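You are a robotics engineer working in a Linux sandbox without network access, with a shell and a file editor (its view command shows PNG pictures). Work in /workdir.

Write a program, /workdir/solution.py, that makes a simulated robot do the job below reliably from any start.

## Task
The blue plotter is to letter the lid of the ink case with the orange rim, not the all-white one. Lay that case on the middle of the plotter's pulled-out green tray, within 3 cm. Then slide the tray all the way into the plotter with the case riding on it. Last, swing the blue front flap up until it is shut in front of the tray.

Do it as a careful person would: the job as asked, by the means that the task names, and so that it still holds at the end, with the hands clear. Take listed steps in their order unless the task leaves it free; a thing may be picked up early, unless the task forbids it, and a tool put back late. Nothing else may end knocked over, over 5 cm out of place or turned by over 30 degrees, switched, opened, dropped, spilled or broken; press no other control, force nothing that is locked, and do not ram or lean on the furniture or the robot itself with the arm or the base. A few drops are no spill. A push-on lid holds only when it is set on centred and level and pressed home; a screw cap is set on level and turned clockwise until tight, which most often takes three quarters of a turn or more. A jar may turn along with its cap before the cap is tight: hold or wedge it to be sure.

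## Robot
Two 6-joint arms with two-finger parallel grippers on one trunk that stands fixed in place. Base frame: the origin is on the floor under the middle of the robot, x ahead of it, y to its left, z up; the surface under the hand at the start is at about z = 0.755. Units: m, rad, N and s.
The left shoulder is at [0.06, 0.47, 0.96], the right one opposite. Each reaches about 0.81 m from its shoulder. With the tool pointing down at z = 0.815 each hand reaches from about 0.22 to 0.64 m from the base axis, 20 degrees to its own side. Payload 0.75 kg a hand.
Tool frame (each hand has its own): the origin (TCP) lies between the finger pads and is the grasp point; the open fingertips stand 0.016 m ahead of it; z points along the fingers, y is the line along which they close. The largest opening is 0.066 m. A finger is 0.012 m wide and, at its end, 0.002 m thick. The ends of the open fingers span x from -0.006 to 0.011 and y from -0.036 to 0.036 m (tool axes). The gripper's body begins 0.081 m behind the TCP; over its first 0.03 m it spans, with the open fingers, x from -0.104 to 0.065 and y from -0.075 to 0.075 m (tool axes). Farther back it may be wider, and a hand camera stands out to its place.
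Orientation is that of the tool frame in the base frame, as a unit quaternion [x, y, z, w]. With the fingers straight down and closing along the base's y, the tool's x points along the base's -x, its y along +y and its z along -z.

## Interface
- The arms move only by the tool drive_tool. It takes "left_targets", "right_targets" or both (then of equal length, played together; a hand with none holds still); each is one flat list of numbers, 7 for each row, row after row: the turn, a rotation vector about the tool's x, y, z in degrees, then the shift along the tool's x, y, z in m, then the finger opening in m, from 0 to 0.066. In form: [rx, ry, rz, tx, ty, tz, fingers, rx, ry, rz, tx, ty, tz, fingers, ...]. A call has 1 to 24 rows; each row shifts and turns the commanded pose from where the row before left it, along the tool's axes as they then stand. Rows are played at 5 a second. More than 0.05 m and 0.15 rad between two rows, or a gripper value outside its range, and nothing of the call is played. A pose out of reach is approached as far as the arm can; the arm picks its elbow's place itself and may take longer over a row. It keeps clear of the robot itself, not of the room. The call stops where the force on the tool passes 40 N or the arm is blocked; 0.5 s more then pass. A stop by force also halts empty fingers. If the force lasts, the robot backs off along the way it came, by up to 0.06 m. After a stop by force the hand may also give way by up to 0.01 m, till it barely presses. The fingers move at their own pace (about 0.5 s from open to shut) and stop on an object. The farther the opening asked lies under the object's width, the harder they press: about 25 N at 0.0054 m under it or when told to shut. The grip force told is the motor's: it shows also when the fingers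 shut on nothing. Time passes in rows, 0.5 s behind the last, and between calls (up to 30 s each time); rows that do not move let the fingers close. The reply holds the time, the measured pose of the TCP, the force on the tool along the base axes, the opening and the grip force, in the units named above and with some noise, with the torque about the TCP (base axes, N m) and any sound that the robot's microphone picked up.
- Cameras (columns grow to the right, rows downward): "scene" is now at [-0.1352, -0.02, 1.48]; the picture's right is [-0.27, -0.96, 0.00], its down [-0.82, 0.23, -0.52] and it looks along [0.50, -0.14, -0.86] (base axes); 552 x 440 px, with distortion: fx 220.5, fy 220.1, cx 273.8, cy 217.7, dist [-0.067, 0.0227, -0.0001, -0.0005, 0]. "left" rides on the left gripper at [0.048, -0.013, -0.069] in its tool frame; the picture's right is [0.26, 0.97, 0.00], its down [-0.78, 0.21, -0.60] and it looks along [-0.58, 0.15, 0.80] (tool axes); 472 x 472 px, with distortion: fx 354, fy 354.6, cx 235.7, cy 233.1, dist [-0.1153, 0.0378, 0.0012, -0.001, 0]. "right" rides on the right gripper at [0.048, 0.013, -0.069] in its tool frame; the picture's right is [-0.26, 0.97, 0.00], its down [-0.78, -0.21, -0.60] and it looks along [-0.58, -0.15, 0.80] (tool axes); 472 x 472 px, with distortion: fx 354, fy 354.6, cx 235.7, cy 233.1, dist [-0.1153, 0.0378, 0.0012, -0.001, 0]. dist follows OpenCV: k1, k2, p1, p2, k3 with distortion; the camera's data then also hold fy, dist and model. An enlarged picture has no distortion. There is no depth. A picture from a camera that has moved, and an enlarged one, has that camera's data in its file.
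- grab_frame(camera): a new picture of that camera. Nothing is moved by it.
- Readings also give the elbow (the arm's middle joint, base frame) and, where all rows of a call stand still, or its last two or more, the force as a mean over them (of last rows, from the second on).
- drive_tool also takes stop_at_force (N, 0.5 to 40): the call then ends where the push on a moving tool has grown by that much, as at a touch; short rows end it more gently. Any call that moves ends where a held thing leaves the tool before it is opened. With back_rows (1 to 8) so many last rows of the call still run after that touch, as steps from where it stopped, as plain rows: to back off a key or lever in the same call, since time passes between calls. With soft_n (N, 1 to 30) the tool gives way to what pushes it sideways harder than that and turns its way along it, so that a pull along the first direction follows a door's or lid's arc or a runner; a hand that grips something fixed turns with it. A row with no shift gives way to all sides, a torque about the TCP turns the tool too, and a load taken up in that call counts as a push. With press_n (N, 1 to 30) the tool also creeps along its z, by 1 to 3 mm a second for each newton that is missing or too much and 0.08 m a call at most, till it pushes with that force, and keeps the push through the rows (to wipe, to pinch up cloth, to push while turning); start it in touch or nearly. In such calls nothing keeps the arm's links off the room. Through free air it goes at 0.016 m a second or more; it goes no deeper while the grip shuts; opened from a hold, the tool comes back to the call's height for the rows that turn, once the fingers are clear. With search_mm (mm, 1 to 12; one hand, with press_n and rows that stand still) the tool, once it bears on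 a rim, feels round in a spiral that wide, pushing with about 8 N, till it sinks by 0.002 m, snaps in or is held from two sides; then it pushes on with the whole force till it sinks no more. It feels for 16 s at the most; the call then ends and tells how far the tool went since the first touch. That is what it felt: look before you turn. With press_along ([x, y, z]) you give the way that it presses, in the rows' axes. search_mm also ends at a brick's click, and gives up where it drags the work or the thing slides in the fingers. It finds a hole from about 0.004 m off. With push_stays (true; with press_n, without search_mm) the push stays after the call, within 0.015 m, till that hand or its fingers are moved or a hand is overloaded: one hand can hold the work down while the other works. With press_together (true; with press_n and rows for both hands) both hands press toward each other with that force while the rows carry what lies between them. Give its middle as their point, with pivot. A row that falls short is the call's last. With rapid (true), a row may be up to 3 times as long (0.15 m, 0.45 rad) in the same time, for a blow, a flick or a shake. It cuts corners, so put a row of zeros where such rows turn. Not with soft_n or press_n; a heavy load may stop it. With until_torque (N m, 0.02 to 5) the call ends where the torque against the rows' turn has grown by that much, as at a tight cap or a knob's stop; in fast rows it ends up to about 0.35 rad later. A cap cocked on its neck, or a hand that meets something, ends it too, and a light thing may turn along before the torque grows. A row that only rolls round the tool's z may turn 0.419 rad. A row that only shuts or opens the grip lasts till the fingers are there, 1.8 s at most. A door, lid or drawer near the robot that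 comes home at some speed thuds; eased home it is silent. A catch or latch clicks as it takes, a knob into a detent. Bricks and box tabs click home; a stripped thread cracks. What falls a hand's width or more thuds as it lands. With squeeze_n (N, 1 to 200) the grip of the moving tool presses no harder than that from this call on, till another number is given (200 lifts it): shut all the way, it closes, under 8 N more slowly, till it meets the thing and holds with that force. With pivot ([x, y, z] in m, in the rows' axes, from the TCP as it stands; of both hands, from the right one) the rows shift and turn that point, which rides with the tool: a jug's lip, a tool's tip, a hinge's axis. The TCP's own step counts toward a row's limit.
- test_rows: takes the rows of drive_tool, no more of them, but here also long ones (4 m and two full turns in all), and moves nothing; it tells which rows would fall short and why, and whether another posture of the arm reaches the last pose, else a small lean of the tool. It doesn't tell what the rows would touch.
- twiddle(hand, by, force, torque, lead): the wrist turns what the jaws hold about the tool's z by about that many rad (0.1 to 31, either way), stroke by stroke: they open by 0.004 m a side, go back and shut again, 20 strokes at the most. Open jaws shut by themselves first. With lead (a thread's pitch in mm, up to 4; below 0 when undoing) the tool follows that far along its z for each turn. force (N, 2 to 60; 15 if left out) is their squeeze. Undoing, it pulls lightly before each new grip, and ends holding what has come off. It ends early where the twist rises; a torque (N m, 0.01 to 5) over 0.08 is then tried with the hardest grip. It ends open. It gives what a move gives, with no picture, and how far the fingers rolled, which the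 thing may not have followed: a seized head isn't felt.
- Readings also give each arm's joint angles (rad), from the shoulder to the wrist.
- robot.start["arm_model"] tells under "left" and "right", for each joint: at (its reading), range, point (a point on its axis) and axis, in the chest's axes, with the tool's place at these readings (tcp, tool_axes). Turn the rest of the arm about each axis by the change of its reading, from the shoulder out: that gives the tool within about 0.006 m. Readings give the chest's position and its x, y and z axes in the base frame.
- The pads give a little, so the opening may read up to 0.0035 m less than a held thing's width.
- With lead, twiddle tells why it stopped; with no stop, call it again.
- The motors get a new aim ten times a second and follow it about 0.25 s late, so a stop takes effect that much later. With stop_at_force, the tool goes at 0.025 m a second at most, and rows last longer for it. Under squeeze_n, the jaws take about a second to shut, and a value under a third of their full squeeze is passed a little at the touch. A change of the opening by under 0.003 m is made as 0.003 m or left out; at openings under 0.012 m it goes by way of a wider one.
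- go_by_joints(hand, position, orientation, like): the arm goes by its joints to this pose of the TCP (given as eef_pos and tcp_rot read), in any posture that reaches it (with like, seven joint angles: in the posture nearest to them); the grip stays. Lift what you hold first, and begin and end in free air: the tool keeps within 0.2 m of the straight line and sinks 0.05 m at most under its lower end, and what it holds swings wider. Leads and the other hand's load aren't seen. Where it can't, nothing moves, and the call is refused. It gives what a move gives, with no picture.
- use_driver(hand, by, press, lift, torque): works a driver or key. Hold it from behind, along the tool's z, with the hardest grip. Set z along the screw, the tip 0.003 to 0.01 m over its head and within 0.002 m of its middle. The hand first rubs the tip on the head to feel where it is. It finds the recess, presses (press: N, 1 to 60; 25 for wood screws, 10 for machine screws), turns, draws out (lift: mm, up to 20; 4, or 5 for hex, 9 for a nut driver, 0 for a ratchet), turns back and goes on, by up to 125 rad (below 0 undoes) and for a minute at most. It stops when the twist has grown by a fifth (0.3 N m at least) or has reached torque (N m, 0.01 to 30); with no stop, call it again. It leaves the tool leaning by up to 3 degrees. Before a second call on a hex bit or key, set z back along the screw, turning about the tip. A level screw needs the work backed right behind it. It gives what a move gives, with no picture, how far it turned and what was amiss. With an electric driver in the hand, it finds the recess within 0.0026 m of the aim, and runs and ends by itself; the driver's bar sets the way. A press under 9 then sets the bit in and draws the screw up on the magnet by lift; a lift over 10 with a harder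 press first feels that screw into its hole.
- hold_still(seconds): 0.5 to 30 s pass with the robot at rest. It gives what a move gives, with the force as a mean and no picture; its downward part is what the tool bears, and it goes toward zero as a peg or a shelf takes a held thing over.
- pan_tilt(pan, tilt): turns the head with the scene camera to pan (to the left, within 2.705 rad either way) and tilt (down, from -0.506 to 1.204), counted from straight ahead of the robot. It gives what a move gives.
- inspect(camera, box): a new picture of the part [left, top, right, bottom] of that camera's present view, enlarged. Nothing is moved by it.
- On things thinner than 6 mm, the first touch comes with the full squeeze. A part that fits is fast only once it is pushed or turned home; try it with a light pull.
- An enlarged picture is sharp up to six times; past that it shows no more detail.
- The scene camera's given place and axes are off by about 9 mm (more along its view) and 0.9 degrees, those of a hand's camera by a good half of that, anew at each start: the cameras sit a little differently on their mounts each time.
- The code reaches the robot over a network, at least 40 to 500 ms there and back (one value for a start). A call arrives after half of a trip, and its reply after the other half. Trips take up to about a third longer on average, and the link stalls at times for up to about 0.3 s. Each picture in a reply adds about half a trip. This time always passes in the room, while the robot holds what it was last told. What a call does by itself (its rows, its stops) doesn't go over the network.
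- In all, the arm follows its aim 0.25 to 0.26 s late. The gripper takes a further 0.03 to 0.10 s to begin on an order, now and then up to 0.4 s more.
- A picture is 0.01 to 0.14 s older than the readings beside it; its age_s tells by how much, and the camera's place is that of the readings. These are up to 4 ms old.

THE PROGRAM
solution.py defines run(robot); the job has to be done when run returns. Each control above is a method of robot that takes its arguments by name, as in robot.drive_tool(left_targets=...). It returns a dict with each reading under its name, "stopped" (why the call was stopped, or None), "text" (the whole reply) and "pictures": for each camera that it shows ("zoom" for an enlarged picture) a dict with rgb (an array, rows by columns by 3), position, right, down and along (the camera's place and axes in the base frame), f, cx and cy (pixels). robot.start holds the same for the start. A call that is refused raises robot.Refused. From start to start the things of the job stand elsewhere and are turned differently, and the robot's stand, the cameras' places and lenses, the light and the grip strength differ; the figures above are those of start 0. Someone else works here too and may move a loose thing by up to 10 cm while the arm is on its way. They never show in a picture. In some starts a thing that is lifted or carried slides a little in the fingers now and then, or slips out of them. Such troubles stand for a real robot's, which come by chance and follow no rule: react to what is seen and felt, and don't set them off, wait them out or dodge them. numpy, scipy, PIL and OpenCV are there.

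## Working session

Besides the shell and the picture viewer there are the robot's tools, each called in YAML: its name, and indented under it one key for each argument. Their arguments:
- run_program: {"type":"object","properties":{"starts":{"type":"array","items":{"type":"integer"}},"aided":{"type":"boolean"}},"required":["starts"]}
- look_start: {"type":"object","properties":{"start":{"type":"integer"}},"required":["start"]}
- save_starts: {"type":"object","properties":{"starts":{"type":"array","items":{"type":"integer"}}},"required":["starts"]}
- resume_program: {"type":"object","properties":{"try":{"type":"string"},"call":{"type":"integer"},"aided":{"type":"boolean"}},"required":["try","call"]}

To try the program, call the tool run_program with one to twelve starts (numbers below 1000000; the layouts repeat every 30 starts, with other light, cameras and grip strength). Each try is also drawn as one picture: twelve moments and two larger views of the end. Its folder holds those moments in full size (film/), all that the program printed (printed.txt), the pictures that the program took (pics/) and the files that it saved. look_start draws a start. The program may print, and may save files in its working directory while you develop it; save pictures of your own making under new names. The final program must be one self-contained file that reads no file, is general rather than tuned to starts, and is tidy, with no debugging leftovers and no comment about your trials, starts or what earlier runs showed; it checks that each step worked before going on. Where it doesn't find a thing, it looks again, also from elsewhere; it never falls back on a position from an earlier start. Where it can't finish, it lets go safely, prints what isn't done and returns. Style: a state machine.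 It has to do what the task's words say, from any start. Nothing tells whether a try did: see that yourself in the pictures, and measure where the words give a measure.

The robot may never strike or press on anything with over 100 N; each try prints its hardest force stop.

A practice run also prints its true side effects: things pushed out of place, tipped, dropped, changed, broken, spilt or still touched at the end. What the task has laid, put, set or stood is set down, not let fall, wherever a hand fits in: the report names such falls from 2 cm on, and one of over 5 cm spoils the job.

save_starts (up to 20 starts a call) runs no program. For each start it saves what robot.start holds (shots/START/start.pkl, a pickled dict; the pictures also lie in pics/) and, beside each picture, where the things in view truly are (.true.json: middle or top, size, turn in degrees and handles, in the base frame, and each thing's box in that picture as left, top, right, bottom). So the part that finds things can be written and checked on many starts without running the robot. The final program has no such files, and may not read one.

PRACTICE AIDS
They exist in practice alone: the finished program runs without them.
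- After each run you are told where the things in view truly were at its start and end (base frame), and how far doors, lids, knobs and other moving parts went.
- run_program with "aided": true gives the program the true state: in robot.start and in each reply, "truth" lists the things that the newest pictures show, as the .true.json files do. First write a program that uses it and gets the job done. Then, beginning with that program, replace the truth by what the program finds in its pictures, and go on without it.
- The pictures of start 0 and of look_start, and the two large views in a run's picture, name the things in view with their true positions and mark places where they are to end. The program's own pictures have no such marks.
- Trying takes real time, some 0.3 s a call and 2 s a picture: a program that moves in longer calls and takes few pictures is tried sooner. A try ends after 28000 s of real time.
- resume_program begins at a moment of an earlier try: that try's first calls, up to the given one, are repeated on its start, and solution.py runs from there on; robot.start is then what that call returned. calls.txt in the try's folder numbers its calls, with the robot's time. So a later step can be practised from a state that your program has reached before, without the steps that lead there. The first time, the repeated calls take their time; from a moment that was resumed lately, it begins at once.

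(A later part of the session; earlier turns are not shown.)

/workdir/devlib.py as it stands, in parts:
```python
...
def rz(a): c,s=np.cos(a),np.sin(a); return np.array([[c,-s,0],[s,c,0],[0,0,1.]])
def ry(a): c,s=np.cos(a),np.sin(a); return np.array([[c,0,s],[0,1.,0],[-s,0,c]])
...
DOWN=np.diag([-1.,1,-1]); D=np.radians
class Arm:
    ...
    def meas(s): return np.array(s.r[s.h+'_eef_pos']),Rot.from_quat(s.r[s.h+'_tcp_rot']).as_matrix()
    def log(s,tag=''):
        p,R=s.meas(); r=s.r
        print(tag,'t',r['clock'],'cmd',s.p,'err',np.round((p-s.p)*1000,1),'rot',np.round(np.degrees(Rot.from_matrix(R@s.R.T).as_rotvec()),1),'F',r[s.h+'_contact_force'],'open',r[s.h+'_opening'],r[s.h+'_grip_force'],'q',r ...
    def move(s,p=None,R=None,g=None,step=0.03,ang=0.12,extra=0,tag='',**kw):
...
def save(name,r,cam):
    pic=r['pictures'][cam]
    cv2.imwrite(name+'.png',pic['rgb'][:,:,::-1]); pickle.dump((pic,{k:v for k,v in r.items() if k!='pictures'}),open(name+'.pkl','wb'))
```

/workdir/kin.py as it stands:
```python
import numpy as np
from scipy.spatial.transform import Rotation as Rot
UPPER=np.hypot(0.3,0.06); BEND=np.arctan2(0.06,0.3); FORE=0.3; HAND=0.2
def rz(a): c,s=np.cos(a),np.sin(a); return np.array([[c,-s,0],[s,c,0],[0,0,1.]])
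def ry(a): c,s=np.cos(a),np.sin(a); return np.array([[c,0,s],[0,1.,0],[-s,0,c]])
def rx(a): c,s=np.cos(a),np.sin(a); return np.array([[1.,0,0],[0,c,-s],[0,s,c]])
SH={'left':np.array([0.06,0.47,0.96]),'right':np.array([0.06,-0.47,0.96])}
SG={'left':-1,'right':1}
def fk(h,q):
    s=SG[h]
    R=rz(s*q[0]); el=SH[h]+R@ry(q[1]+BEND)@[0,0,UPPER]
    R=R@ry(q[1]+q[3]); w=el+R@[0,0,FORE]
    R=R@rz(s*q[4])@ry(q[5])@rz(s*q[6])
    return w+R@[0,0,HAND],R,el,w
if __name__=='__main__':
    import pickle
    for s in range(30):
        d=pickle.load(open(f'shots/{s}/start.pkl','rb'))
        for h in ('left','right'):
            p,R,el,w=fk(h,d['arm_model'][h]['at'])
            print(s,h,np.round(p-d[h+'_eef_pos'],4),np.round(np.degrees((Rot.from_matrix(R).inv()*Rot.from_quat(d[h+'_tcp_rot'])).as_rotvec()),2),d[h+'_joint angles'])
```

```bash
cd /workdir && ls runs/004_start0 runs/004_start0/pics | head -80 | tr '\n' ' '; grep -v -E '^(left_|right_|chest|head|clock|right j)' runs/004_start0/printed.txt | cut -c1-330 | head -30; cat > mont.py <<'E'
import sys,cv2,numpy as np
out=sys.argv[1]; cols=int(sys.argv[2]); sz=int(sys.argv[3]); fs=sys.argv[4:]
ims=[]
for f in fs:
    im=cv2.imread(f); s=sz/max(im.shape[:2]); im=cv2.resize(im,None,fx=s,fy=s,interpolation=cv2.INTER_AREA if s<1 else cv2.INTER_CUBIC)
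    c=np.zeros((sz,sz,3),np.uint8); c[:im.shape[0],:im.shape[1]]=im[:sz,:sz]
    parts=f.split('/'); cv2.putText(c,'/'.join(p for p in parts if p not in('runs','pics','workdir',''))[-34:-4],(3,14),0,0.45,(0,255,255),1); ims.append(c)
while len(ims)%cols: ims.append(np.zeros_like(ims[0]))
cv2.imwrite(out,np.vstack([np.hstack(ims[i:i+cols]) for i in range(0,len(ims),cols)]))
E
cd runs/004_start0; python3 ../../mont.py ../../v/a.png 2 700 z1.png z2.png z3.png z4.png;  python3 ../../mont.py ../../v/b.png 4 472 h1.png h2.png h3.png h4.png h5.png h6.png h7.png h8.png h9.png h10.png h11.png
```

```text
runs/004_start0: calls.txt film film.png h1.pkl h1.png h10.pkl h10.png h11.pkl h11.png h2.pkl h2.png h3.pkl h3.png h4.pkl h4.png h5.pkl h5.png h6.pkl h6.png h7.pkl h7.png h8.pkl h8.png h9.pkl h9.png pics printed.txt solution.py z1.pkl z1.png z2.pkl z2.png z3.pkl z3.png z4.pkl z4.png  runs/004_start0/pics: 000_left.json 000_left.png 000_right.json 000_right.png 000_scene.json 000_scene.png 007_zoom.json 007_zoom.png 008_zoom.json 008_zoom.png 010_right.json 010_right.png 015_right.json 015_right.png 016_zoom.json 016_zoom.png 019_right.json 019_right.png 021_right.json 021_right.png 023_left.json 023_left.png 026_left.json 026_left.png 027_right.json 027_right.png 029_left.json 029_left.png 030_right.json 030_right.png 031_zoom.json 031_zoom.png 034_left.json 034_left.png 035_right.json 035_right.png zero t 1.2 cmd [ 0.3983 -0.225   0.9852] err [0.  0.4 0.1] rot [0. 0. 0.] F [-3.6, -1.1, -1.4] open 0.0659 0.0 q [0.627, 0.225, 0.0, 1.527, 0.002, 1.401, 0.625] None
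dict_keys([])
zero t 2.3 cmd [ 0.3983 -0.225   0.9852] err [0.1 0.4 0.2] rot [0. 0. 0.] F [-2.6, -1.6, -2.3] open 0.0659 0.1 q [0.627, 0.225, 0.0, 1.527, 0.002, 1.401, 0.625] None
zero t 3.5 cmd [ 0.3983 -0.225   0.9852] err [0.1 0.4 0.2] rot [0. 0. 0.] F [-2.6, -1.0, -0.4] open 0.0659 0.1 q [0.627, 0.225, 0.0, 1.525, 0.002, 1.401, 0.625] None
Laway t 6.1 cmd [0.35 0.35 1.05] err [ 0.5 -3.3 -3.2] rot [-0.5  0.3  0. ] F [13.1, -6.7, 3.6] open 0.0659 0.0 q [0.396, -0.141, 0.0, 1.775, 0.009, 1.511, 0.394] None
Raway t 7.8 cmd [ 0.3  -0.35  1.05] err [ 1.5  3.6 -3. ] rot [-0.1  0.3  0.1] F [10.6, 6.9, 3.3] open 0.0659 0.1 q [0.471, -0.284, 0.0, 1.915, 0.002, 1.518, 0.469] None
3.32 times; it has an f, cx and cy of its own
{'position': array([-0.1352, -0.0201,  1.48  ]), 'right': array([-0.2699, -0.9629,  0.    ]), 'down': array([-0.8241,  0.231 , -0.5173]), 'along': array([ 0.4981, -0.1396, -0.8558]), 'f': 732.5, 'cx': 357.5, 'cy': 367.7, 'age_s': 0.018} (443, 552, 3)
over t 10.6 cmd [ 0.38  -0.085  0.98 ] err [-0.3 -1.2  2.6] rot [-0.1 -0.2  0.2] F [-13.2, -15.3, -6.4] open 0.0659 0.1 q [0.878, 0.515, 0.0, 1.087, -0.002, 1.539, 0.873] None
zero t 11.9 cmd [ 0.38  -0.085  0.98 ] err [0.4 0.  2.4] rot [ 0.  -0.2  0.2] F [-13.1, -15.2, -6.1] open 0.0659 0.1 q [0.878, 0.52, 0.0, 1.079, -0.003, 1.541, 0.873] None
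zero t 13.0 cmd [ 0.38  -0.085  0.98 ] err [0.5 0.2 2.5] rot [ 0.  -0.2  0.2] F [-11.0, -14.9, -4.3] open 0.0659 0.1 q [0.878, 0.52, 0.0, 1.077, -0.003, 1.541, 0.873] None
tilt t 15.0 cmd [ 0.36  -0.085  0.86 ] err [3.4 0.  6.9] rot [ 0.7 -0.3 -0.6] F [0.6, 3.0, 5.1] open 0.0659 0.1 q [1.175, 0.466, 0.0, 1.806, -1.07, 0.843, 1.93] None
shut t 17.0 cmd [ 0.36  -0.085  0.86 ] err [2.9 0.5 4.7] rot [ 0.5 -0.8 -0.3] F [-1.2, -3.0, 3.8] open 0.0 19.2 q [1.178, 0.473, 0.0, 1.81, -1.086, 0.843, 1.943] None
low t 18.0 cmd [ 0.36  -0.085  0.8  ] err [ 3.1 -0.3  7.5] rot [ 0.1 -0.6 -0.3] F [-0.7, -2.5, 5.6] open 0.0 19.3 q [1.176, 0.606, 0.0, 1.815, -1.199, 0.789, 2.108] None
Lside t 21.1 cmd [0.4  0.12 0.85] err [0.  4.5 6.9] rot [-0.2 -0.6  0.3] F [-9.4, 6.9, 5.3] open 0.0659 0.0 q [0.634, 0.353, 0.0, 2.061, 1.511, 0.396, -1.946] None
push t 22.9 cmd [ 0.47  -0.085  0.805] err [-1.8 -0.2  4.4] rot [-0.2 -0.4 -0.2] F [-10.2, -11.1, 5.6] open 0.0 19.3 q [0.967, 0.717, 0.0, 1.569, -1.145, 0.7, 1.831] None
push t 26.5 cmd [ 0.54  -0.085  0.805] err [-11.    9.1  -1.9] rot [-0.2  0.7  0.7] F [-24.0, -15.5, 6.2] open 0.0 19.1 q [0.873, 0.846, 0.0, 1.318, -1.002, 0.681, 1.576] None
back t 28.6 cmd [ 0.37  -0.085  0.805] err [  3.7  -3.1 -13.9] rot [-1.5  0.2  0. ] F [5.7, 12.2, -10.2] open 0.0655 0.1 q [1.148, 0.653, 0.0, 1.791, -1.206, 0.77, 2.08] None
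```

View /workdir/v/a.png

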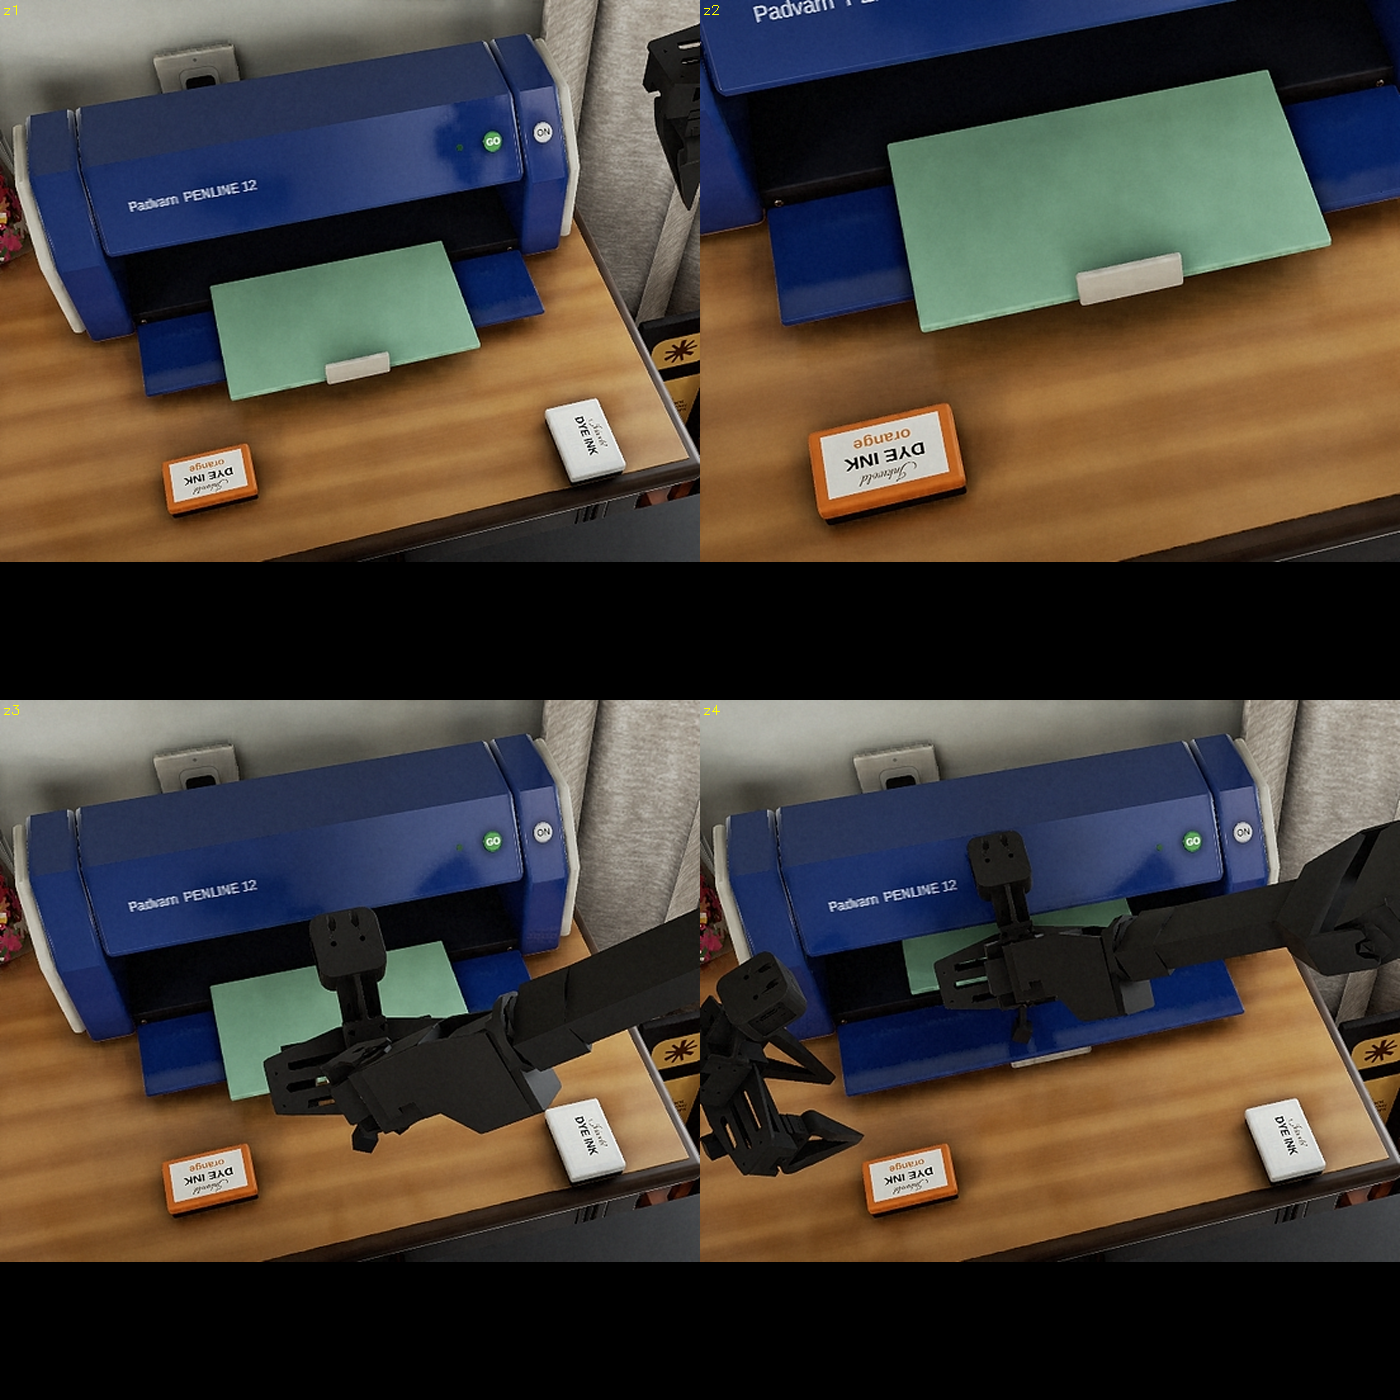

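View /workdir/v/b.png

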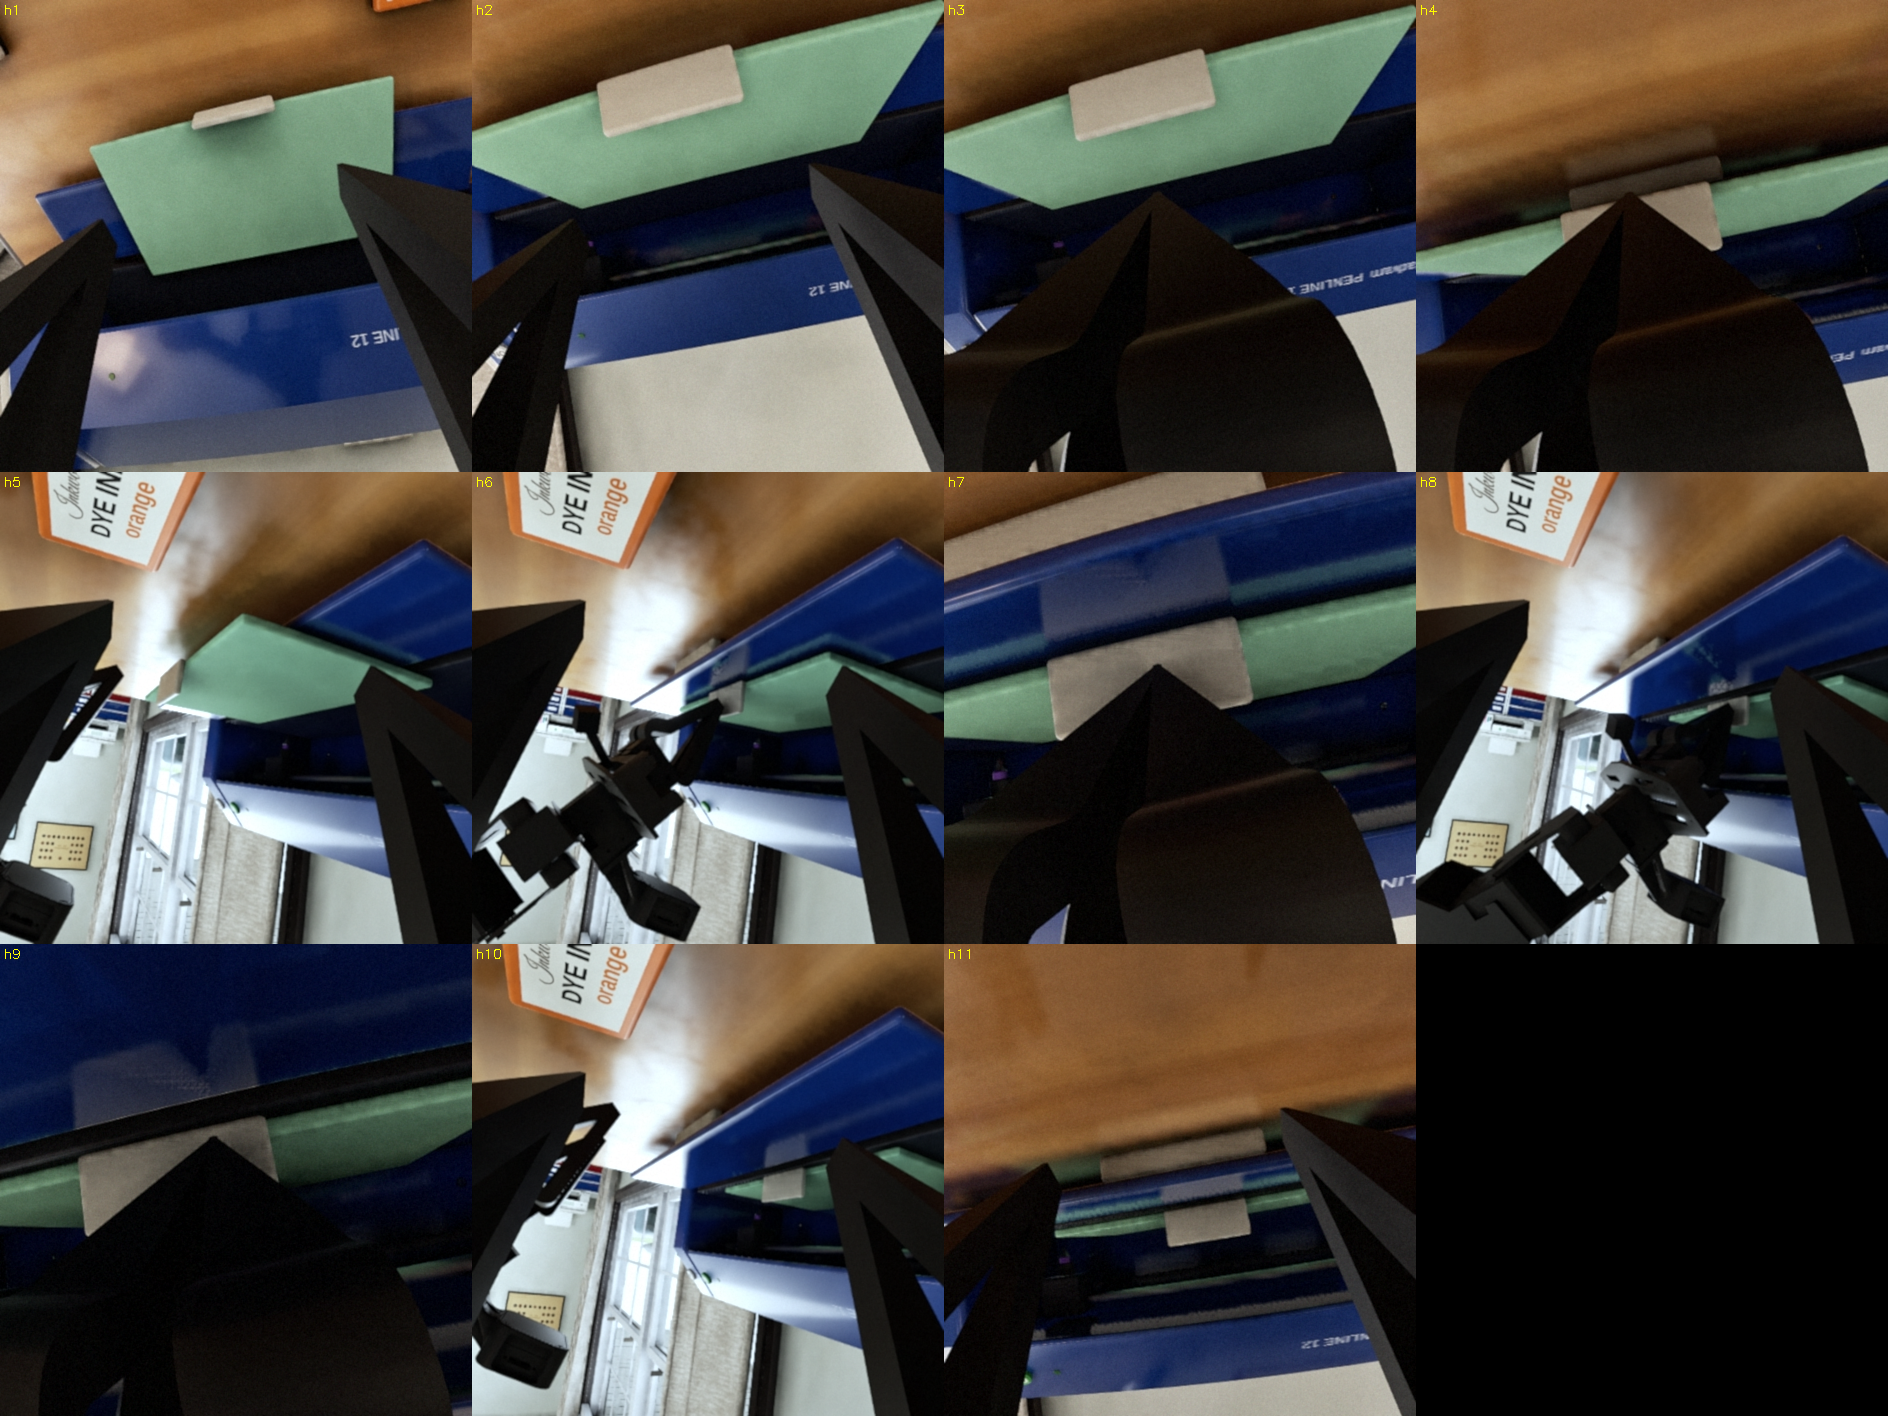

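```bash
cd /workdir && cat > e2.py <<'E'
def run(robot):
    R=Arm(robot,'right'); L=Arm(robot,'left')
    L.move([0.35,0.3,1.0],DOWN); L.move([0.37,0.33,0.80],rz(D(0))@ry(D(25))@DOWN,tag='Lcal')
    for g in (0.066,0.05,0.035,0.02):
        L.move(g=g,extra=3); save('fl%d'%(g*1000),robot.grab_frame(camera='left'),'left')
    L.move([0.35,0.3,0.9],DOWN,g=0.066)
    R.move([0.33,-0.1,0.9],DOWN); R.move([0.31,-0.1,0.80],ry(D(25))@DOWN,tag='Rcal')
    for g in (0.066,0.05,0.035,0.02):
        R.move(g=g,extra=3); save('fr%d'%(g*1000),robot.grab_frame(camera='right'),'right')
    R.move([0.32,-0.1,0.80],DOWN,g=0.066,tag='down')
    for z in (0.78,0.77,0.76,0.75,0.74): R.move([0.32,-0.1,z],extra=1,tag='press')
    R.move(extra=2,tag='zero'); R.move(extra=2,tag='zero')
    R.move([0.32,-0.1,0.80],extra=2,tag='up'); R.move([0.32,-0.1,0.83],extra=2,tag='up'); R.move([0.32,-0.1,0.80],extra=2,tag='dn')
    r=R.move([0.32,-0.1,0.74],step=0.005,stop_at_force=6,tag='touch'); print(r['text'][:200])
    R.p=R.meas()[0]
    R.move(R.p+[0,0,0.03],extra=2,tag='up');R.move(R.p+[0,0,0.03],extra=2,tag='up'); R.move(R.p+[0,0,-0.03],extra=2,tag='dn')
    T=ry(D(-50))@DOWN
    R.r=robot.go_by_joints(hand='right',position=[0.35,-0.085,0.84],orientation=list(Rot.from_matrix(T).as_quat())); R.p=np.array([0.35,-0.085,0.84]); R.R=T; R.log('gbj')
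    R.move([0.37,-0.085,0.805],g=0,extra=2)
    R.move([0.535,-0.085,0.807],step=0.015,tag='push',extra=1)
    R.move([0.39,-0.085,0.82],tag='back',extra=2)
    L.move([0.42,0.2,0.80],rz(D(-90))@ry(D(-20))@DOWN,tag='Lside')
    def shot(n):
        save(n+'l',robot.grab_frame(camera='left'),'left')
        t=[x for x in R.r.get('truth',[])]
        r=robot.grab_frame(camera='right'); save(n+'r',r,'right')
        print([ (x['name'],x.get('now')) for x in r['truth'] if 'flap' in x['name']] if isinstance(r['truth'],list) else r['truth'])
    R.move([0.40,-0.01,0.79],tag='pre'); R.move([0.40,-0.01,0.755],step=0.01,tag='table'); shot('s0')
    R.move([0.42,-0.01,0.757],step=0.005,tag='in');shot('s1')
    R.move([0.44,-0.01,0.757],step=0.005,tag='in');shot('s2')
    R.move([0.444,-0.01,0.785],step=0.005,tag='lift');shot('s3')
    R.move([0.452,-0.01,0.81],step=0.005,tag='lift');shot('s4')
    R.move([0.47,-0.01,0.83],step=0.005,tag='lift');shot('s5')
    R.move([0.44,-0.01,0.81],step=0.005,tag='away');shot('s6')
    R.move([0.47,-0.01,0.83],step=0.005,tag='lift');
    R.move([0.495,-0.01,0.845],step=0.005,tag='lift');shot('s7')
    r=R.move([0.525,-0.01,0.845],step=0.005,tag='lift');shot('s8'); print(r['text'][-300:])
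    R.move([0.45,-0.01,0.86],tag='back');shot('s9')
E
cat devlib.py e2.py > solution.py
```

```text
(no output)
```

run_program:
  starts: [0]
  aided: true

```text
start 0: the program ran to its end; ended at 75 s after 73 calls; force stops 2, the hardest at 55 N; side effects: none; picture: runs/005_start0/film.png
truly, at the start (base frame, m): shut ink case middle [0.339, 0.067, 0.764], turned 90.0 degrees; pen plotter mat top [0.48, -0.085, 0.787], turned -90.0 degrees; pen plotter bed middle [0.477, -0.085, 0.784], slid to 0.135 (shut 0.0, open 0.135); pen plotter flap middle [0.483, -0.085, 0.774], turned to 90.0 degrees (shut 0.0, open 90.0); pen plotter start button middle [0.557, -0.257, 0.895], slid to -0.0 (shut 0.0, open 0.003); pen plotter power button middle [0.557, -0.307, 0.895], slid to -0.0 (shut 0.0, open 0.003); shut ink case middle [0.29, -0.27, 0.764], turned 180.0 degrees; pen plotter middle [0.615, -0.085, 0.839], turned -90.0 degrees; credenza top right drawer middle [0.453, -0.084, 0.621], slid to 0.0 (shut 0.0, open 0.315); jar lid middle [0.705, 0.255, 0.934], turned 180.0 degrees; wired paper posy middle [0.705, 0.255, 0.874], turned -60.0 degrees; jar lid middle [0.635, 0.36, 0.919], turned 180.0 degrees; wired paper posy middle [0.705, 0.255, 0.841], turned -100.0 degrees; wired paper posy middle [0.635, 0.36, 0.861], turned -60.0 degrees; flower jar middle [0.705, 0.255, 0.837], turned 180.0 degrees; wired paper posy middle [0.705, 0.255, 0.808], turned -140.0 degrees
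truly, at the end (base frame, m): shut ink case middle [0.339, 0.067, 0.764], turned 90.0 degrees; pen plotter mat top [0.615, -0.085, 0.787], turned -90.0 degrees; pen plotter bed middle [0.612, -0.085, 0.784], slid to 0.0 (shut 0.0, open 0.135); pen plotter flap middle [0.529, -0.085, 0.816], turned to 2.8 degrees (shut 0.0, open 90.0); pen plotter middle [0.615, -0.085, 0.839], turned -90.0 degrees; credenza top right drawer middle [0.453, -0.084, 0.621], slid to 0.0 (shut 0.0, open 0.315); credenza top left drawer middle [0.454, 0.389, 0.621], slid to 0.0 (shut 0.0, open 0.315); flower jar middle [0.635, 0.36, 0.83], turned 180.0 degrees; wired paper posy middle [0.635, 0.36, 0.832], turned -100.0 degrees; pen plotter carriage middle [0.615, -0.235, 0.839], slid to 0.15 (shut -0.17, open 0.17); wired paper posy middle [0.635, 0.36, 0.861], turned -60.0 degrees; wired paper posy middle [0.705, 0.255, 0.775], turned 180.0 degrees; wired paper posy middle [0.705, 0.255, 0.808], turned -140.0 degrees; flower jar middle [0.705, 0.255, 0.837], turned 180.0 degrees; jar lid middle [0.635, 0.36, 0.919], turned 180.0 degrees; wired paper posy middle [0.705, 0.255, 0.841], turned -100.0 degrees
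truly, parts that move: pen plotter bed slides from 0 (shut) to 135 (open) mm: 135 at the start, -0 to 135 on the way, 0 at the end; pen plotter flap turns from 0 (shut) to 90 (open) degrees: 90 at the start, 2.2 to 90 on the way, 2.8 at the end; pen plotter start button slides from 0 (shut) to 3 (open) mm: -0 at the start, -0 to -0 on the way, -0 at the end; pen plotter power button slides from 0 (shut) to 3 (open) mm: -0 at the start, -0 to -0 on the way, -0 at the end; credenza top right drawer slides from 0 (shut) to 315 (open) mm: 0 at the start, 0 to 0 on the way, 0 at the end; credenza top left drawer slides from 0 (shut) to 315 (open) mm: 0 at the start, 0 to 0 on the way, 0 at the end; pen plotter pen slides from 0 (shut) to 6 (open) mm: -0 at the start, -0 to -0 on the way, -0 at the end; pen plotter pen holder slides from -40 (shut) to 40 (open) mm: -0 at the start, -0 to -0 on the way, -0 at the end
9, 0.904, 0.0, 1.4, -1.196, 0.885, 2.018] stopped in row 4 (right hand): the force on the tool passed its limit at 40 N (the readings are from after the stop); the commanded pose is now the measured one
[('pen plotter flap', 90.0)]
in t 57.1 cmd [ 0.42  -0.01   0.757] err [-2.2 -1.1 22.1] rot [-0.2 -0.6 -0.1] F [-8.2, -13.3, 6.0] open 0.0 0.1 q [1.154, 0.904, 0.0, 1.363, -1.183, 0.869, 1.969] None
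[('pen plotter flap', 90.0)]
in t 58.9 cmd [ 0.44  -0.01   0.757] err [-8.7  2.  21.6] rot [-0.1 -0.2  0.5] F [-13.2, -15.5, 6.6] open 0.0 0.0 q [1.129, 0.923, 0.0, 1.319, -1.169, 0.85, 1.923] None
[('pen plotter flap', 90.0)]
lift t 60.8 cmd [ 0.444 -0.01   0.785] err [-10.5  -3.9  -8.6] rot [-2.3  1.2  0.8] F [-3.0, -0.6, -11.0] open 0.0 0.1 q [1.119, 0.923, 0.0, 1.316, -1.131, 0.857, 1.854] None
[('pen plotter flap', 89.4)]
lift t 62.8 cmd [ 0.452 -0.01   0.81 ] err [-15.3  -3.  -10.6] rot [-2.6  1.5  0.7] F [-8.1, -2.9, -9.5] open 0.0006 1.2 q [1.114, 0.881, 0.0, 1.307, -1.084, 0.88, 1.784] None
[('pen plotter flap', 74.1)]
lift t 64.7 cmd [ 0.47 -0.01  0.83] err [-12.   -0.7  -3.5] rot [-2.   1.   0.5] F [-5.9, -2.5, -5.4] open 0.0003 0.9 q [1.08, 0.86, 0.0, 1.246, -1.047, 0.89, 1.693] None
[('pen plotter flap', 48.6)]
away t 67.1 cmd [ 0.44 -0.01  0.81] err [-2.2 -4.3  1.6] rot [-1.7  0.5 -0.2] F [9.2, 18.7, -8.2] open 0.0 0.1 q [1.114, 0.855, 0.0, 1.321, -1.098, 0.888, 1.806] None
[('pen plotter flap', 48.8)]
lift t 69.5 cmd [ 0.47 -0.01  0.83] err [-9.  -6.8 -2.7] rot [-2.1  0.8 -0.1] F [-5.1, -3.0, -7.2] open 0.0001 0.4 q [1.072, 0.852, 0.0, 1.26, -1.052, 0.888, 1.7] None
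lift t 71.2 cmd [ 0.495 -0.01   0.845] err [-7.6 -0.5 10.2] rot [-0.8  0.3  0.5] F [-8.0, -12.7, -0.9] open 0.0 0.1 q [1.031, 0.852, 0.0, 1.159, -1.002, 0.892, 1.587] None
[('pen plotter flap', 21.2)]
lift t 73.4 cmd [ 0.525 -0.01   0.845] err [-6.4  0.  24.5] rot [ 0.  -0.4  0.3] F [-17.1, -20.7, 3.9] open 0.0004 1.2 q [0.986, 0.89, 0.0, 1.042, -0.962, 0.894, 1.492] None
[('pen plotter flap', 2.2)]
, 1.492]
right_elbow: [0.2102, -0.2449, 1.1031]
right joints allow a turn about the tool's z of: [1.571, -4.538]
chest position: [-0.0001, -0.0001, 0.96]
chest axes: [[1.0, 0.0, 0.0001], [0.0, 1.0, 0.0001], [-0.0001, -0.0001, 1.0]]
head pan, tilt: [-0.274, 1.028]
stops so far: 2, the hardest at 55 N
back t 74.7 cmd [ 0.45 -0.01  0.86] err [-2.1 -2.2  0.1] rot [-1.6  0.6  0.1] F [11.1, 18.3, -7.2] open 0.0 0.0 q [1.098, 0.78, 0.0, 1.279, -1.021, 0.929, 1.667] None
[('pen plotter flap', 2.8)]
```

```bash
cd /workdir && grep -v -E '^(left_|right_|chest|head|clock|right j)' runs/005_start0/printed.txt | sed -E 's/ q \[[^]]*\]//' | cut -c1-300 | sed -n '13,42p'; cd runs/005_start0; python3 ../../mont.py ../../v/b.png 5 380 s0l.png s2l.png s3l.png s4l.png s5l.png s0r.png s2r.png s3r.png s4r.png s5r.png s6l.png s7l.png s8l.png s9l.png s9r.png fl66.png fl35.png fr66.png fr50.png fr20.png
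```

```text
 t 21.0 cmd [ 0.31 -0.1   0.8 ] err [1.6 0.  2.5] rot [-0.1 -0.5  0.2] F [-11.5, -12.8, 2.1] open 0.02 0.1 None
down t 22.5 cmd [ 0.32 -0.1   0.8 ] err [  0.5  -3.1 -12.2] rot [-1.4  1.1  0.1] F [10.9, 14.2, -7.1] open 0.0657 0.2 None
press t 23.4 cmd [ 0.32 -0.1   0.78] err [3.5 2.8 5.6] rot [ 0.5 -0.7  0.2] F [2.2, 2.6, 5.4] open 0.0657 0.0 None
press t 24.4 cmd [ 0.32 -0.1   0.77] err [3.6 2.9 6.3] rot [ 0.5 -0.7  0.2] F [1.1, 2.4, 5.1] open 0.0657 0.1 None
press t 25.3 cmd [ 0.32 -0.1   0.76] err [ 3.5  2.7 10.5] rot [ 0.3 -0.6  0.1] F [-3.9, -4.7, 16.1] open 0.0659 0.8 None
press t 26.3 cmd [ 0.32 -0.1   0.75] err [ 3.9  2.7 20.5] rot [ 0.3 -0.7  0. ] F [-2.4, -4.0, 34.1] open 0.0659 0.9 None
press t 27.3 cmd [ 0.32 -0.1   0.74] err [ 3.5  2.6 30.5] rot [ 0.2 -0.7 -0.2] F [-3.1, -4.5, 1.6] open 0.0657 0.1 stopped in row 2 (right hand): the force on the tool passed its limit at 55 N (the readings are from after the stop); the commanded pose is now the measured one
zero t 28.4 cmd [ 0.32 -0.1   0.74] err [ 3.7  2.6 30.5] rot [ 0.2 -0.8 -0.1] F [-2.5, -3.5, 0.7] open 0.0657 0.0 None
zero t 29.6 cmd [ 0.32 -0.1   0.74] err [ 3.8  2.7 30.6] rot [ 0.2 -0.8 -0.1] F [-2.9, -3.9, 0.4] open 0.0657 0.0 None
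up t 31.1 cmd [ 0.32 -0.1   0.8 ] err [-0.5 -2.9 17. ] rot [-1.   0.1 -0.1] F [-1.4, -0.6, -7.8] open 0.0657 0.0 None
up t 32.3 cmd [ 0.32 -0.1   0.83] err [ 0.3 -1.2 18.6] rot [-1.   0.1 -0.1] F [-0.4, -0.2, -8.7] open 0.0657 0.0 None
dn t 33.5 cmd [ 0.32 -0.1   0.8 ] err [ 5.4  5.6 39.2] rot [ 1.1 -1.4 -0.2] F [1.9, 2.5, 5.3] open 0.0657 0.0 None
touch t 36.6 cmd [ 0.32 -0.1   0.74] err [ 6.1  5.7 37.9] rot [ 1.1 -1.4 -0.2] F [2.2, 3.0, 5.0] open 0.0657 0.1 None
up t 38.0 cmd [ 0.3261 -0.0943  0.8079] err [ -5.4  -7.5 -20.2] rot [-1.   0.1 -0.2] F [0.0, 1.5, -7.7] open 0.0657 0.0 None
up t 39.3 cmd [ 0.3261 -0.0943  0.8379] err [ -5.   -8.9 -20.6] rot [-1.   0.1 -0.2] F [-0.4, 0.4, -8.9] open 0.0657 0.0 None
dn t 40.7 cmd [ 0.3261 -0.0943  0.8079] err [ 0.8 -1.1  0.9] rot [ 1.  -1.4 -0.2] F [1.2, 1.9, 5.3] open 0.0657 0.1 None
gbj t 42.8 cmd [ 0.35  -0.085  0.84 ] err [ -0.1  -3.6 -11.2] rot [-1.3  0.7 -0.5] F [3.4, 8.2, -2.6] open 0.0657 0.0 None
 t 44.2 cmd [ 0.37  -0.085  0.805] err [-4.2 -2.8 -6.6] rot [-0.9  0.5  0.2] F [-5.7, -10.1, 6.2] open 0.0 19.3 None
push t 47.3 cmd [ 0.535 -0.085  0.807] err [-6.6 -1.9 -9.4] rot [-0.8  1.   0.4] F [-15.2, -13.3, 5.5] open 0.0 20.2 None
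back t 49.3 cmd [ 0.39  -0.085  0.82 ] err [  0.5  -5.6 -21.1] rot [-2.2  1.3  0.4] F [6.8, 11.5, -10.0] open 0.0 19.6 None
Lside t 52.7 cmd [0.42 0.2  0.8 ] err [-0.4 -2.4 -0.4] rot [-0.1  0.4 -0.1] F [-12.6, 5.1, 2.9] open 0.0659 0.0 None
pre t 53.8 cmd [ 0.4  -0.01  0.79] err [-3.5 -5.4 -6. ] rot [-0.8  0.6  0.3] F [-5.5, -15.0, 6.2] open 0.0 19.3 None
table t 55.3 cmd [ 0.4   -0.01   0.755] err [-1.3 -1.4 15.8] rot [-0.7 -0.6  0.2] F [-0.4, 0.2, 0.2] open 0.0006 1.4 stopped in row 4 (right hand): the force on the tool passed its limit at 40 N (the readings are from after the stop); the commanded pose is now the measured one
[('pen plotter flap', 90.0)]
in t 57.1 cmd [ 0.42  -0.01   0.757] err [-2.2 -1.1 22.1] rot [-0.2 -0.6 -0.1] F [-8.2, -13.3, 6.0] open 0.0 0.1 None
[('pen plotter flap', 90.0)]
in t 58.9 cmd [ 0.44  -0.01   0.757] err [-8.7  2.  21.6] rot [-0.1 -0.2  0.5] F [-13.2, -15.5, 6.6] open 0.0 0.0 None
[('pen plotter flap', 90.0)]
lift t 60.8 cmd [ 0.444 -0.01   0.785] err [-10.5  -3.9  -8.6] rot [-2.3  1.2  0.8] F [-3.0, -0.6, -11.0] open 0.0 0.1 None
[('pen plotter flap', 89.4)]
```

View /workdir/v/b.png

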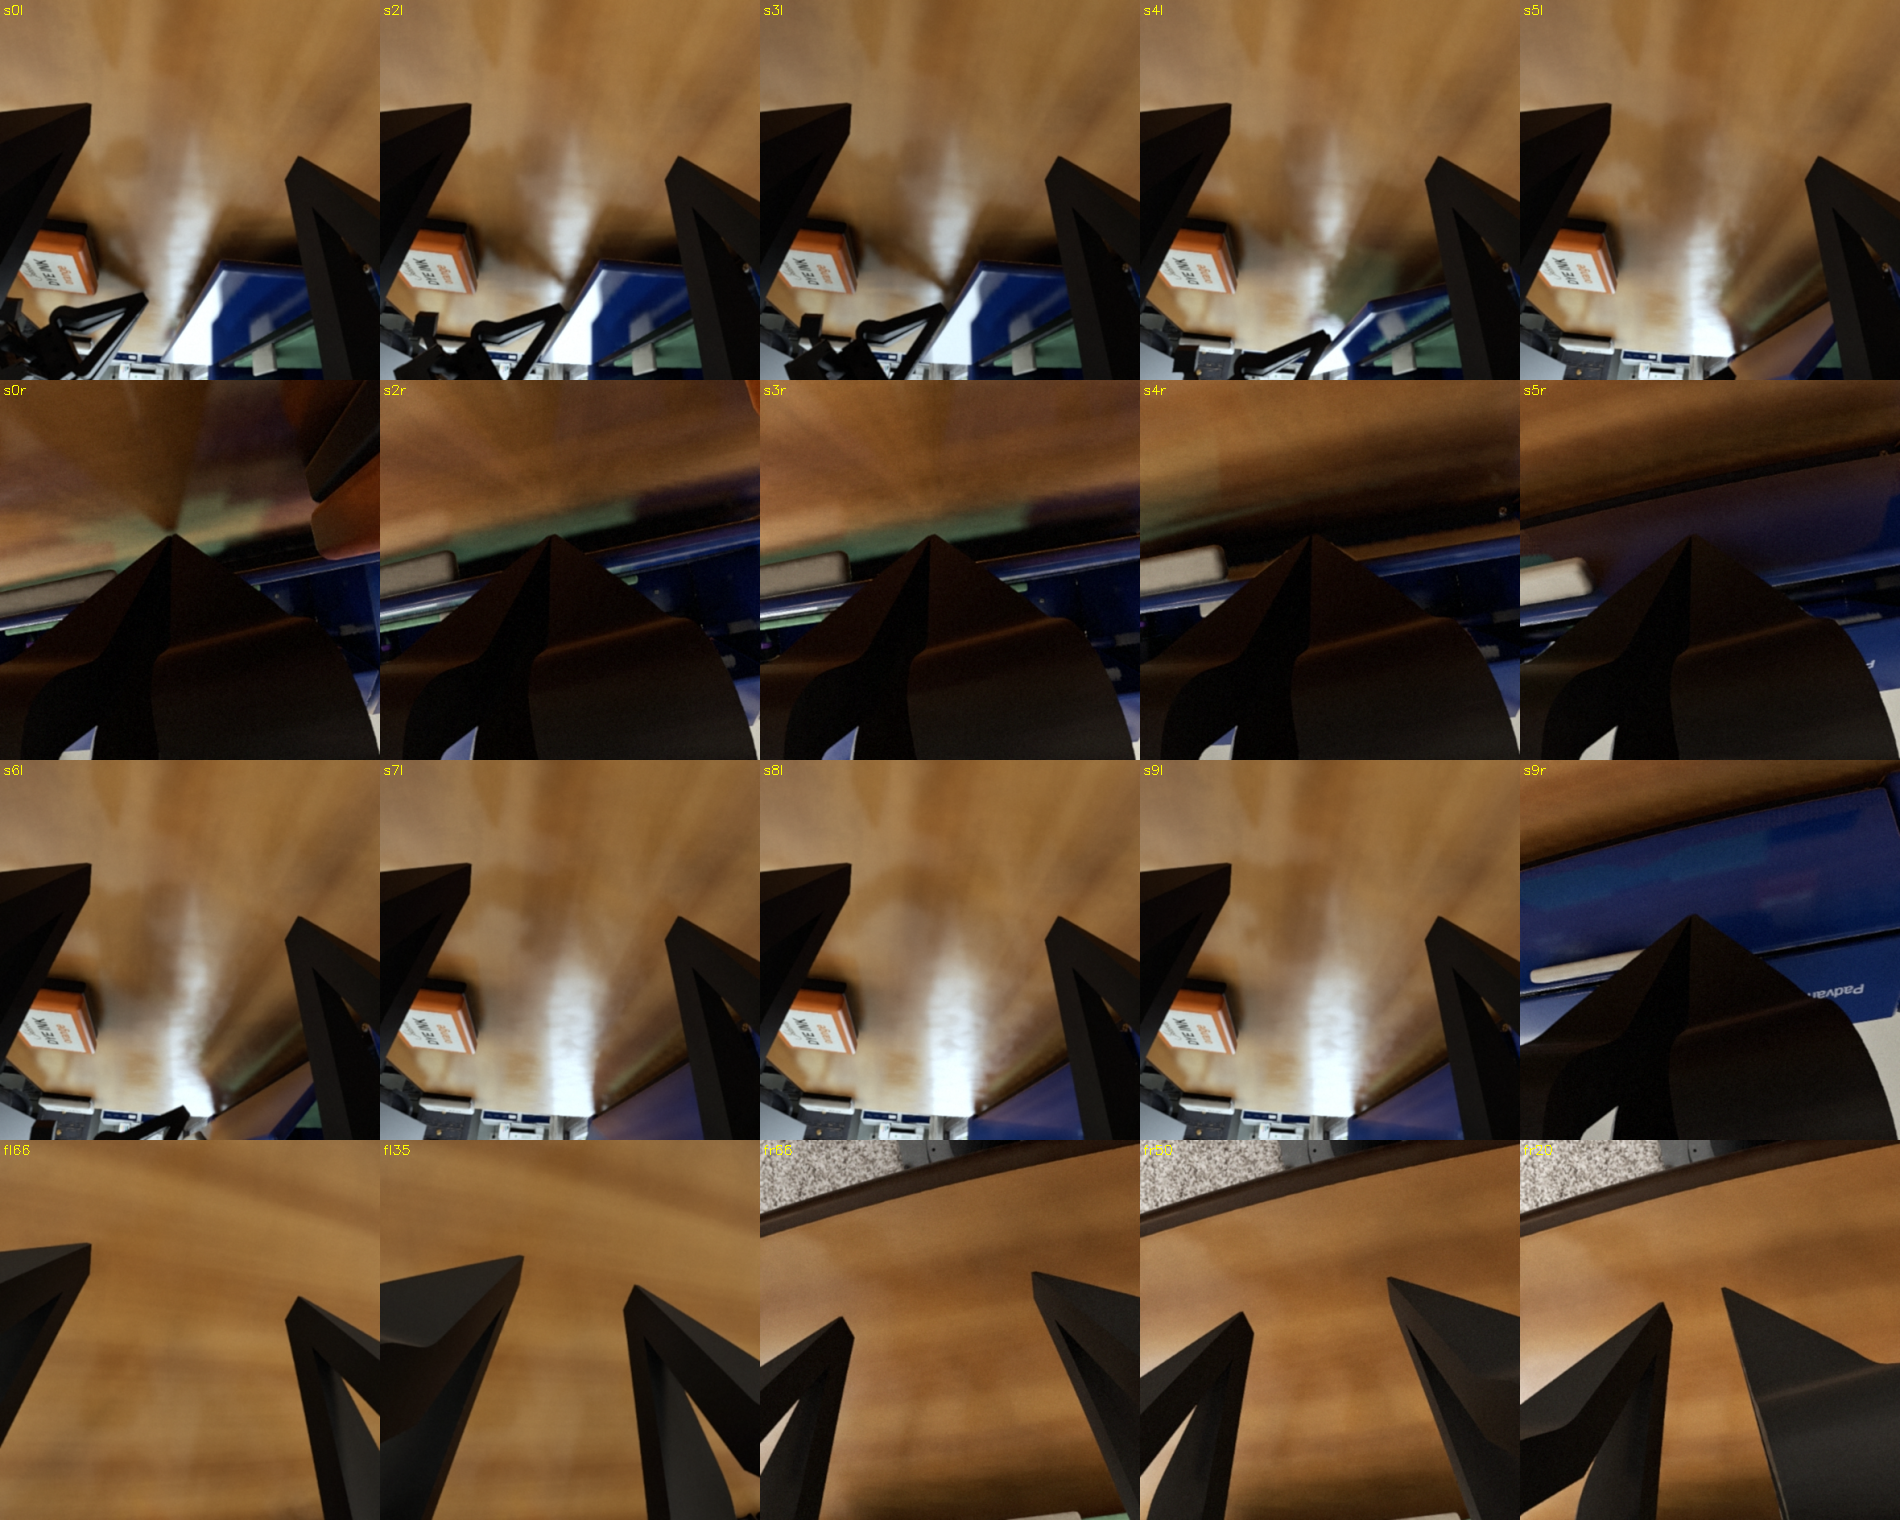

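```bash
cd /workdir && cat >> kin.py <<'E'
LO=np.array([-3.05433,-1.81514,0,0.03491,-3.05433,-1.8326,-3.05433]); HI=np.array([3.05433,1.22173,0,3.10669,3.05433,2.19911,3.05433])
def wrap(a): return (a+np.pi)%(2*np.pi)-np.pi
def ik(h,p,R):
    s=SG[h]; w=p-R[:,2]*HAND-SH[h]; r=np.hypot(w[0],w[1]); d2=w@w
    c=(d2-UPPER**2-FORE**2)/(2*UPPER*FORE)
    if abs(c)>1: return []
    e=np.arccos(c); yaw=np.arctan2(w[1],w[0])
    a=np.arctan2(r,w[2])-np.arctan2(FORE*np.sin(e),UPPER+FORE*np.cos(e))
    M=(rz(yaw)@ry(a+e)).T@R
    b=np.arccos(np.clip(M[2,2],-1,1)); f=np.arctan2(M[1,2],M[0,2]); t=np.arctan2(M[2,1],-M[2,0])
    return [np.array([s*yaw,a-BEND,0,e+BEND,s*f,b,s*t]),np.array([s*yaw,a-BEND,0,e+BEND,s*wrap(f+np.pi),-b,s*wrap(t+np.pi)])]
E
cat > an1.py <<'E'
import re,sys,numpy as np
from kin import *
np.set_printoptions(precision=1,suppress=True,linewidth=200)
for f,stop in (('runs/004_start0/printed.txt',99),('runs/005_start0/printed.txt',26)):
  prev={}
  for l in open(f):
    m=re.match(r'(\w*) t ([\d.]+) cmd \[(.*?)\] err \[(.*?)\] rot \[(.*?)\] F (\[.*?\]) .* q (\[.*?\])',l)
    if not m or float(m[2])>stop: continue
    cmd,err,rot=[np.array(m[i].split(),float) for i in (3,4,5)]; q=np.array(eval(m[7]))
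    h=min(('left','right'),key=lambda h:np.linalg.norm(fk(h,q)[0]-cmd))
    p,R,_,_=fk(h,q); Rc=Rot.from_rotvec(-np.radians(rot)).as_matrix()@R
    qc=min(ik(h,p-err/1000,Rc),key=lambda x:np.abs(x-q).sum())
    i=[0,1,3,4,5,6]
    print(h[0],m[1].ljust(6),'lag',((qc-q)*1000)[i],'moved',np.round((q-prev.get(h,q))[i]*1000),m[6]); prev[h]=q
E
python3 an1.py | tail -n +61
```

```text
(no output)
```

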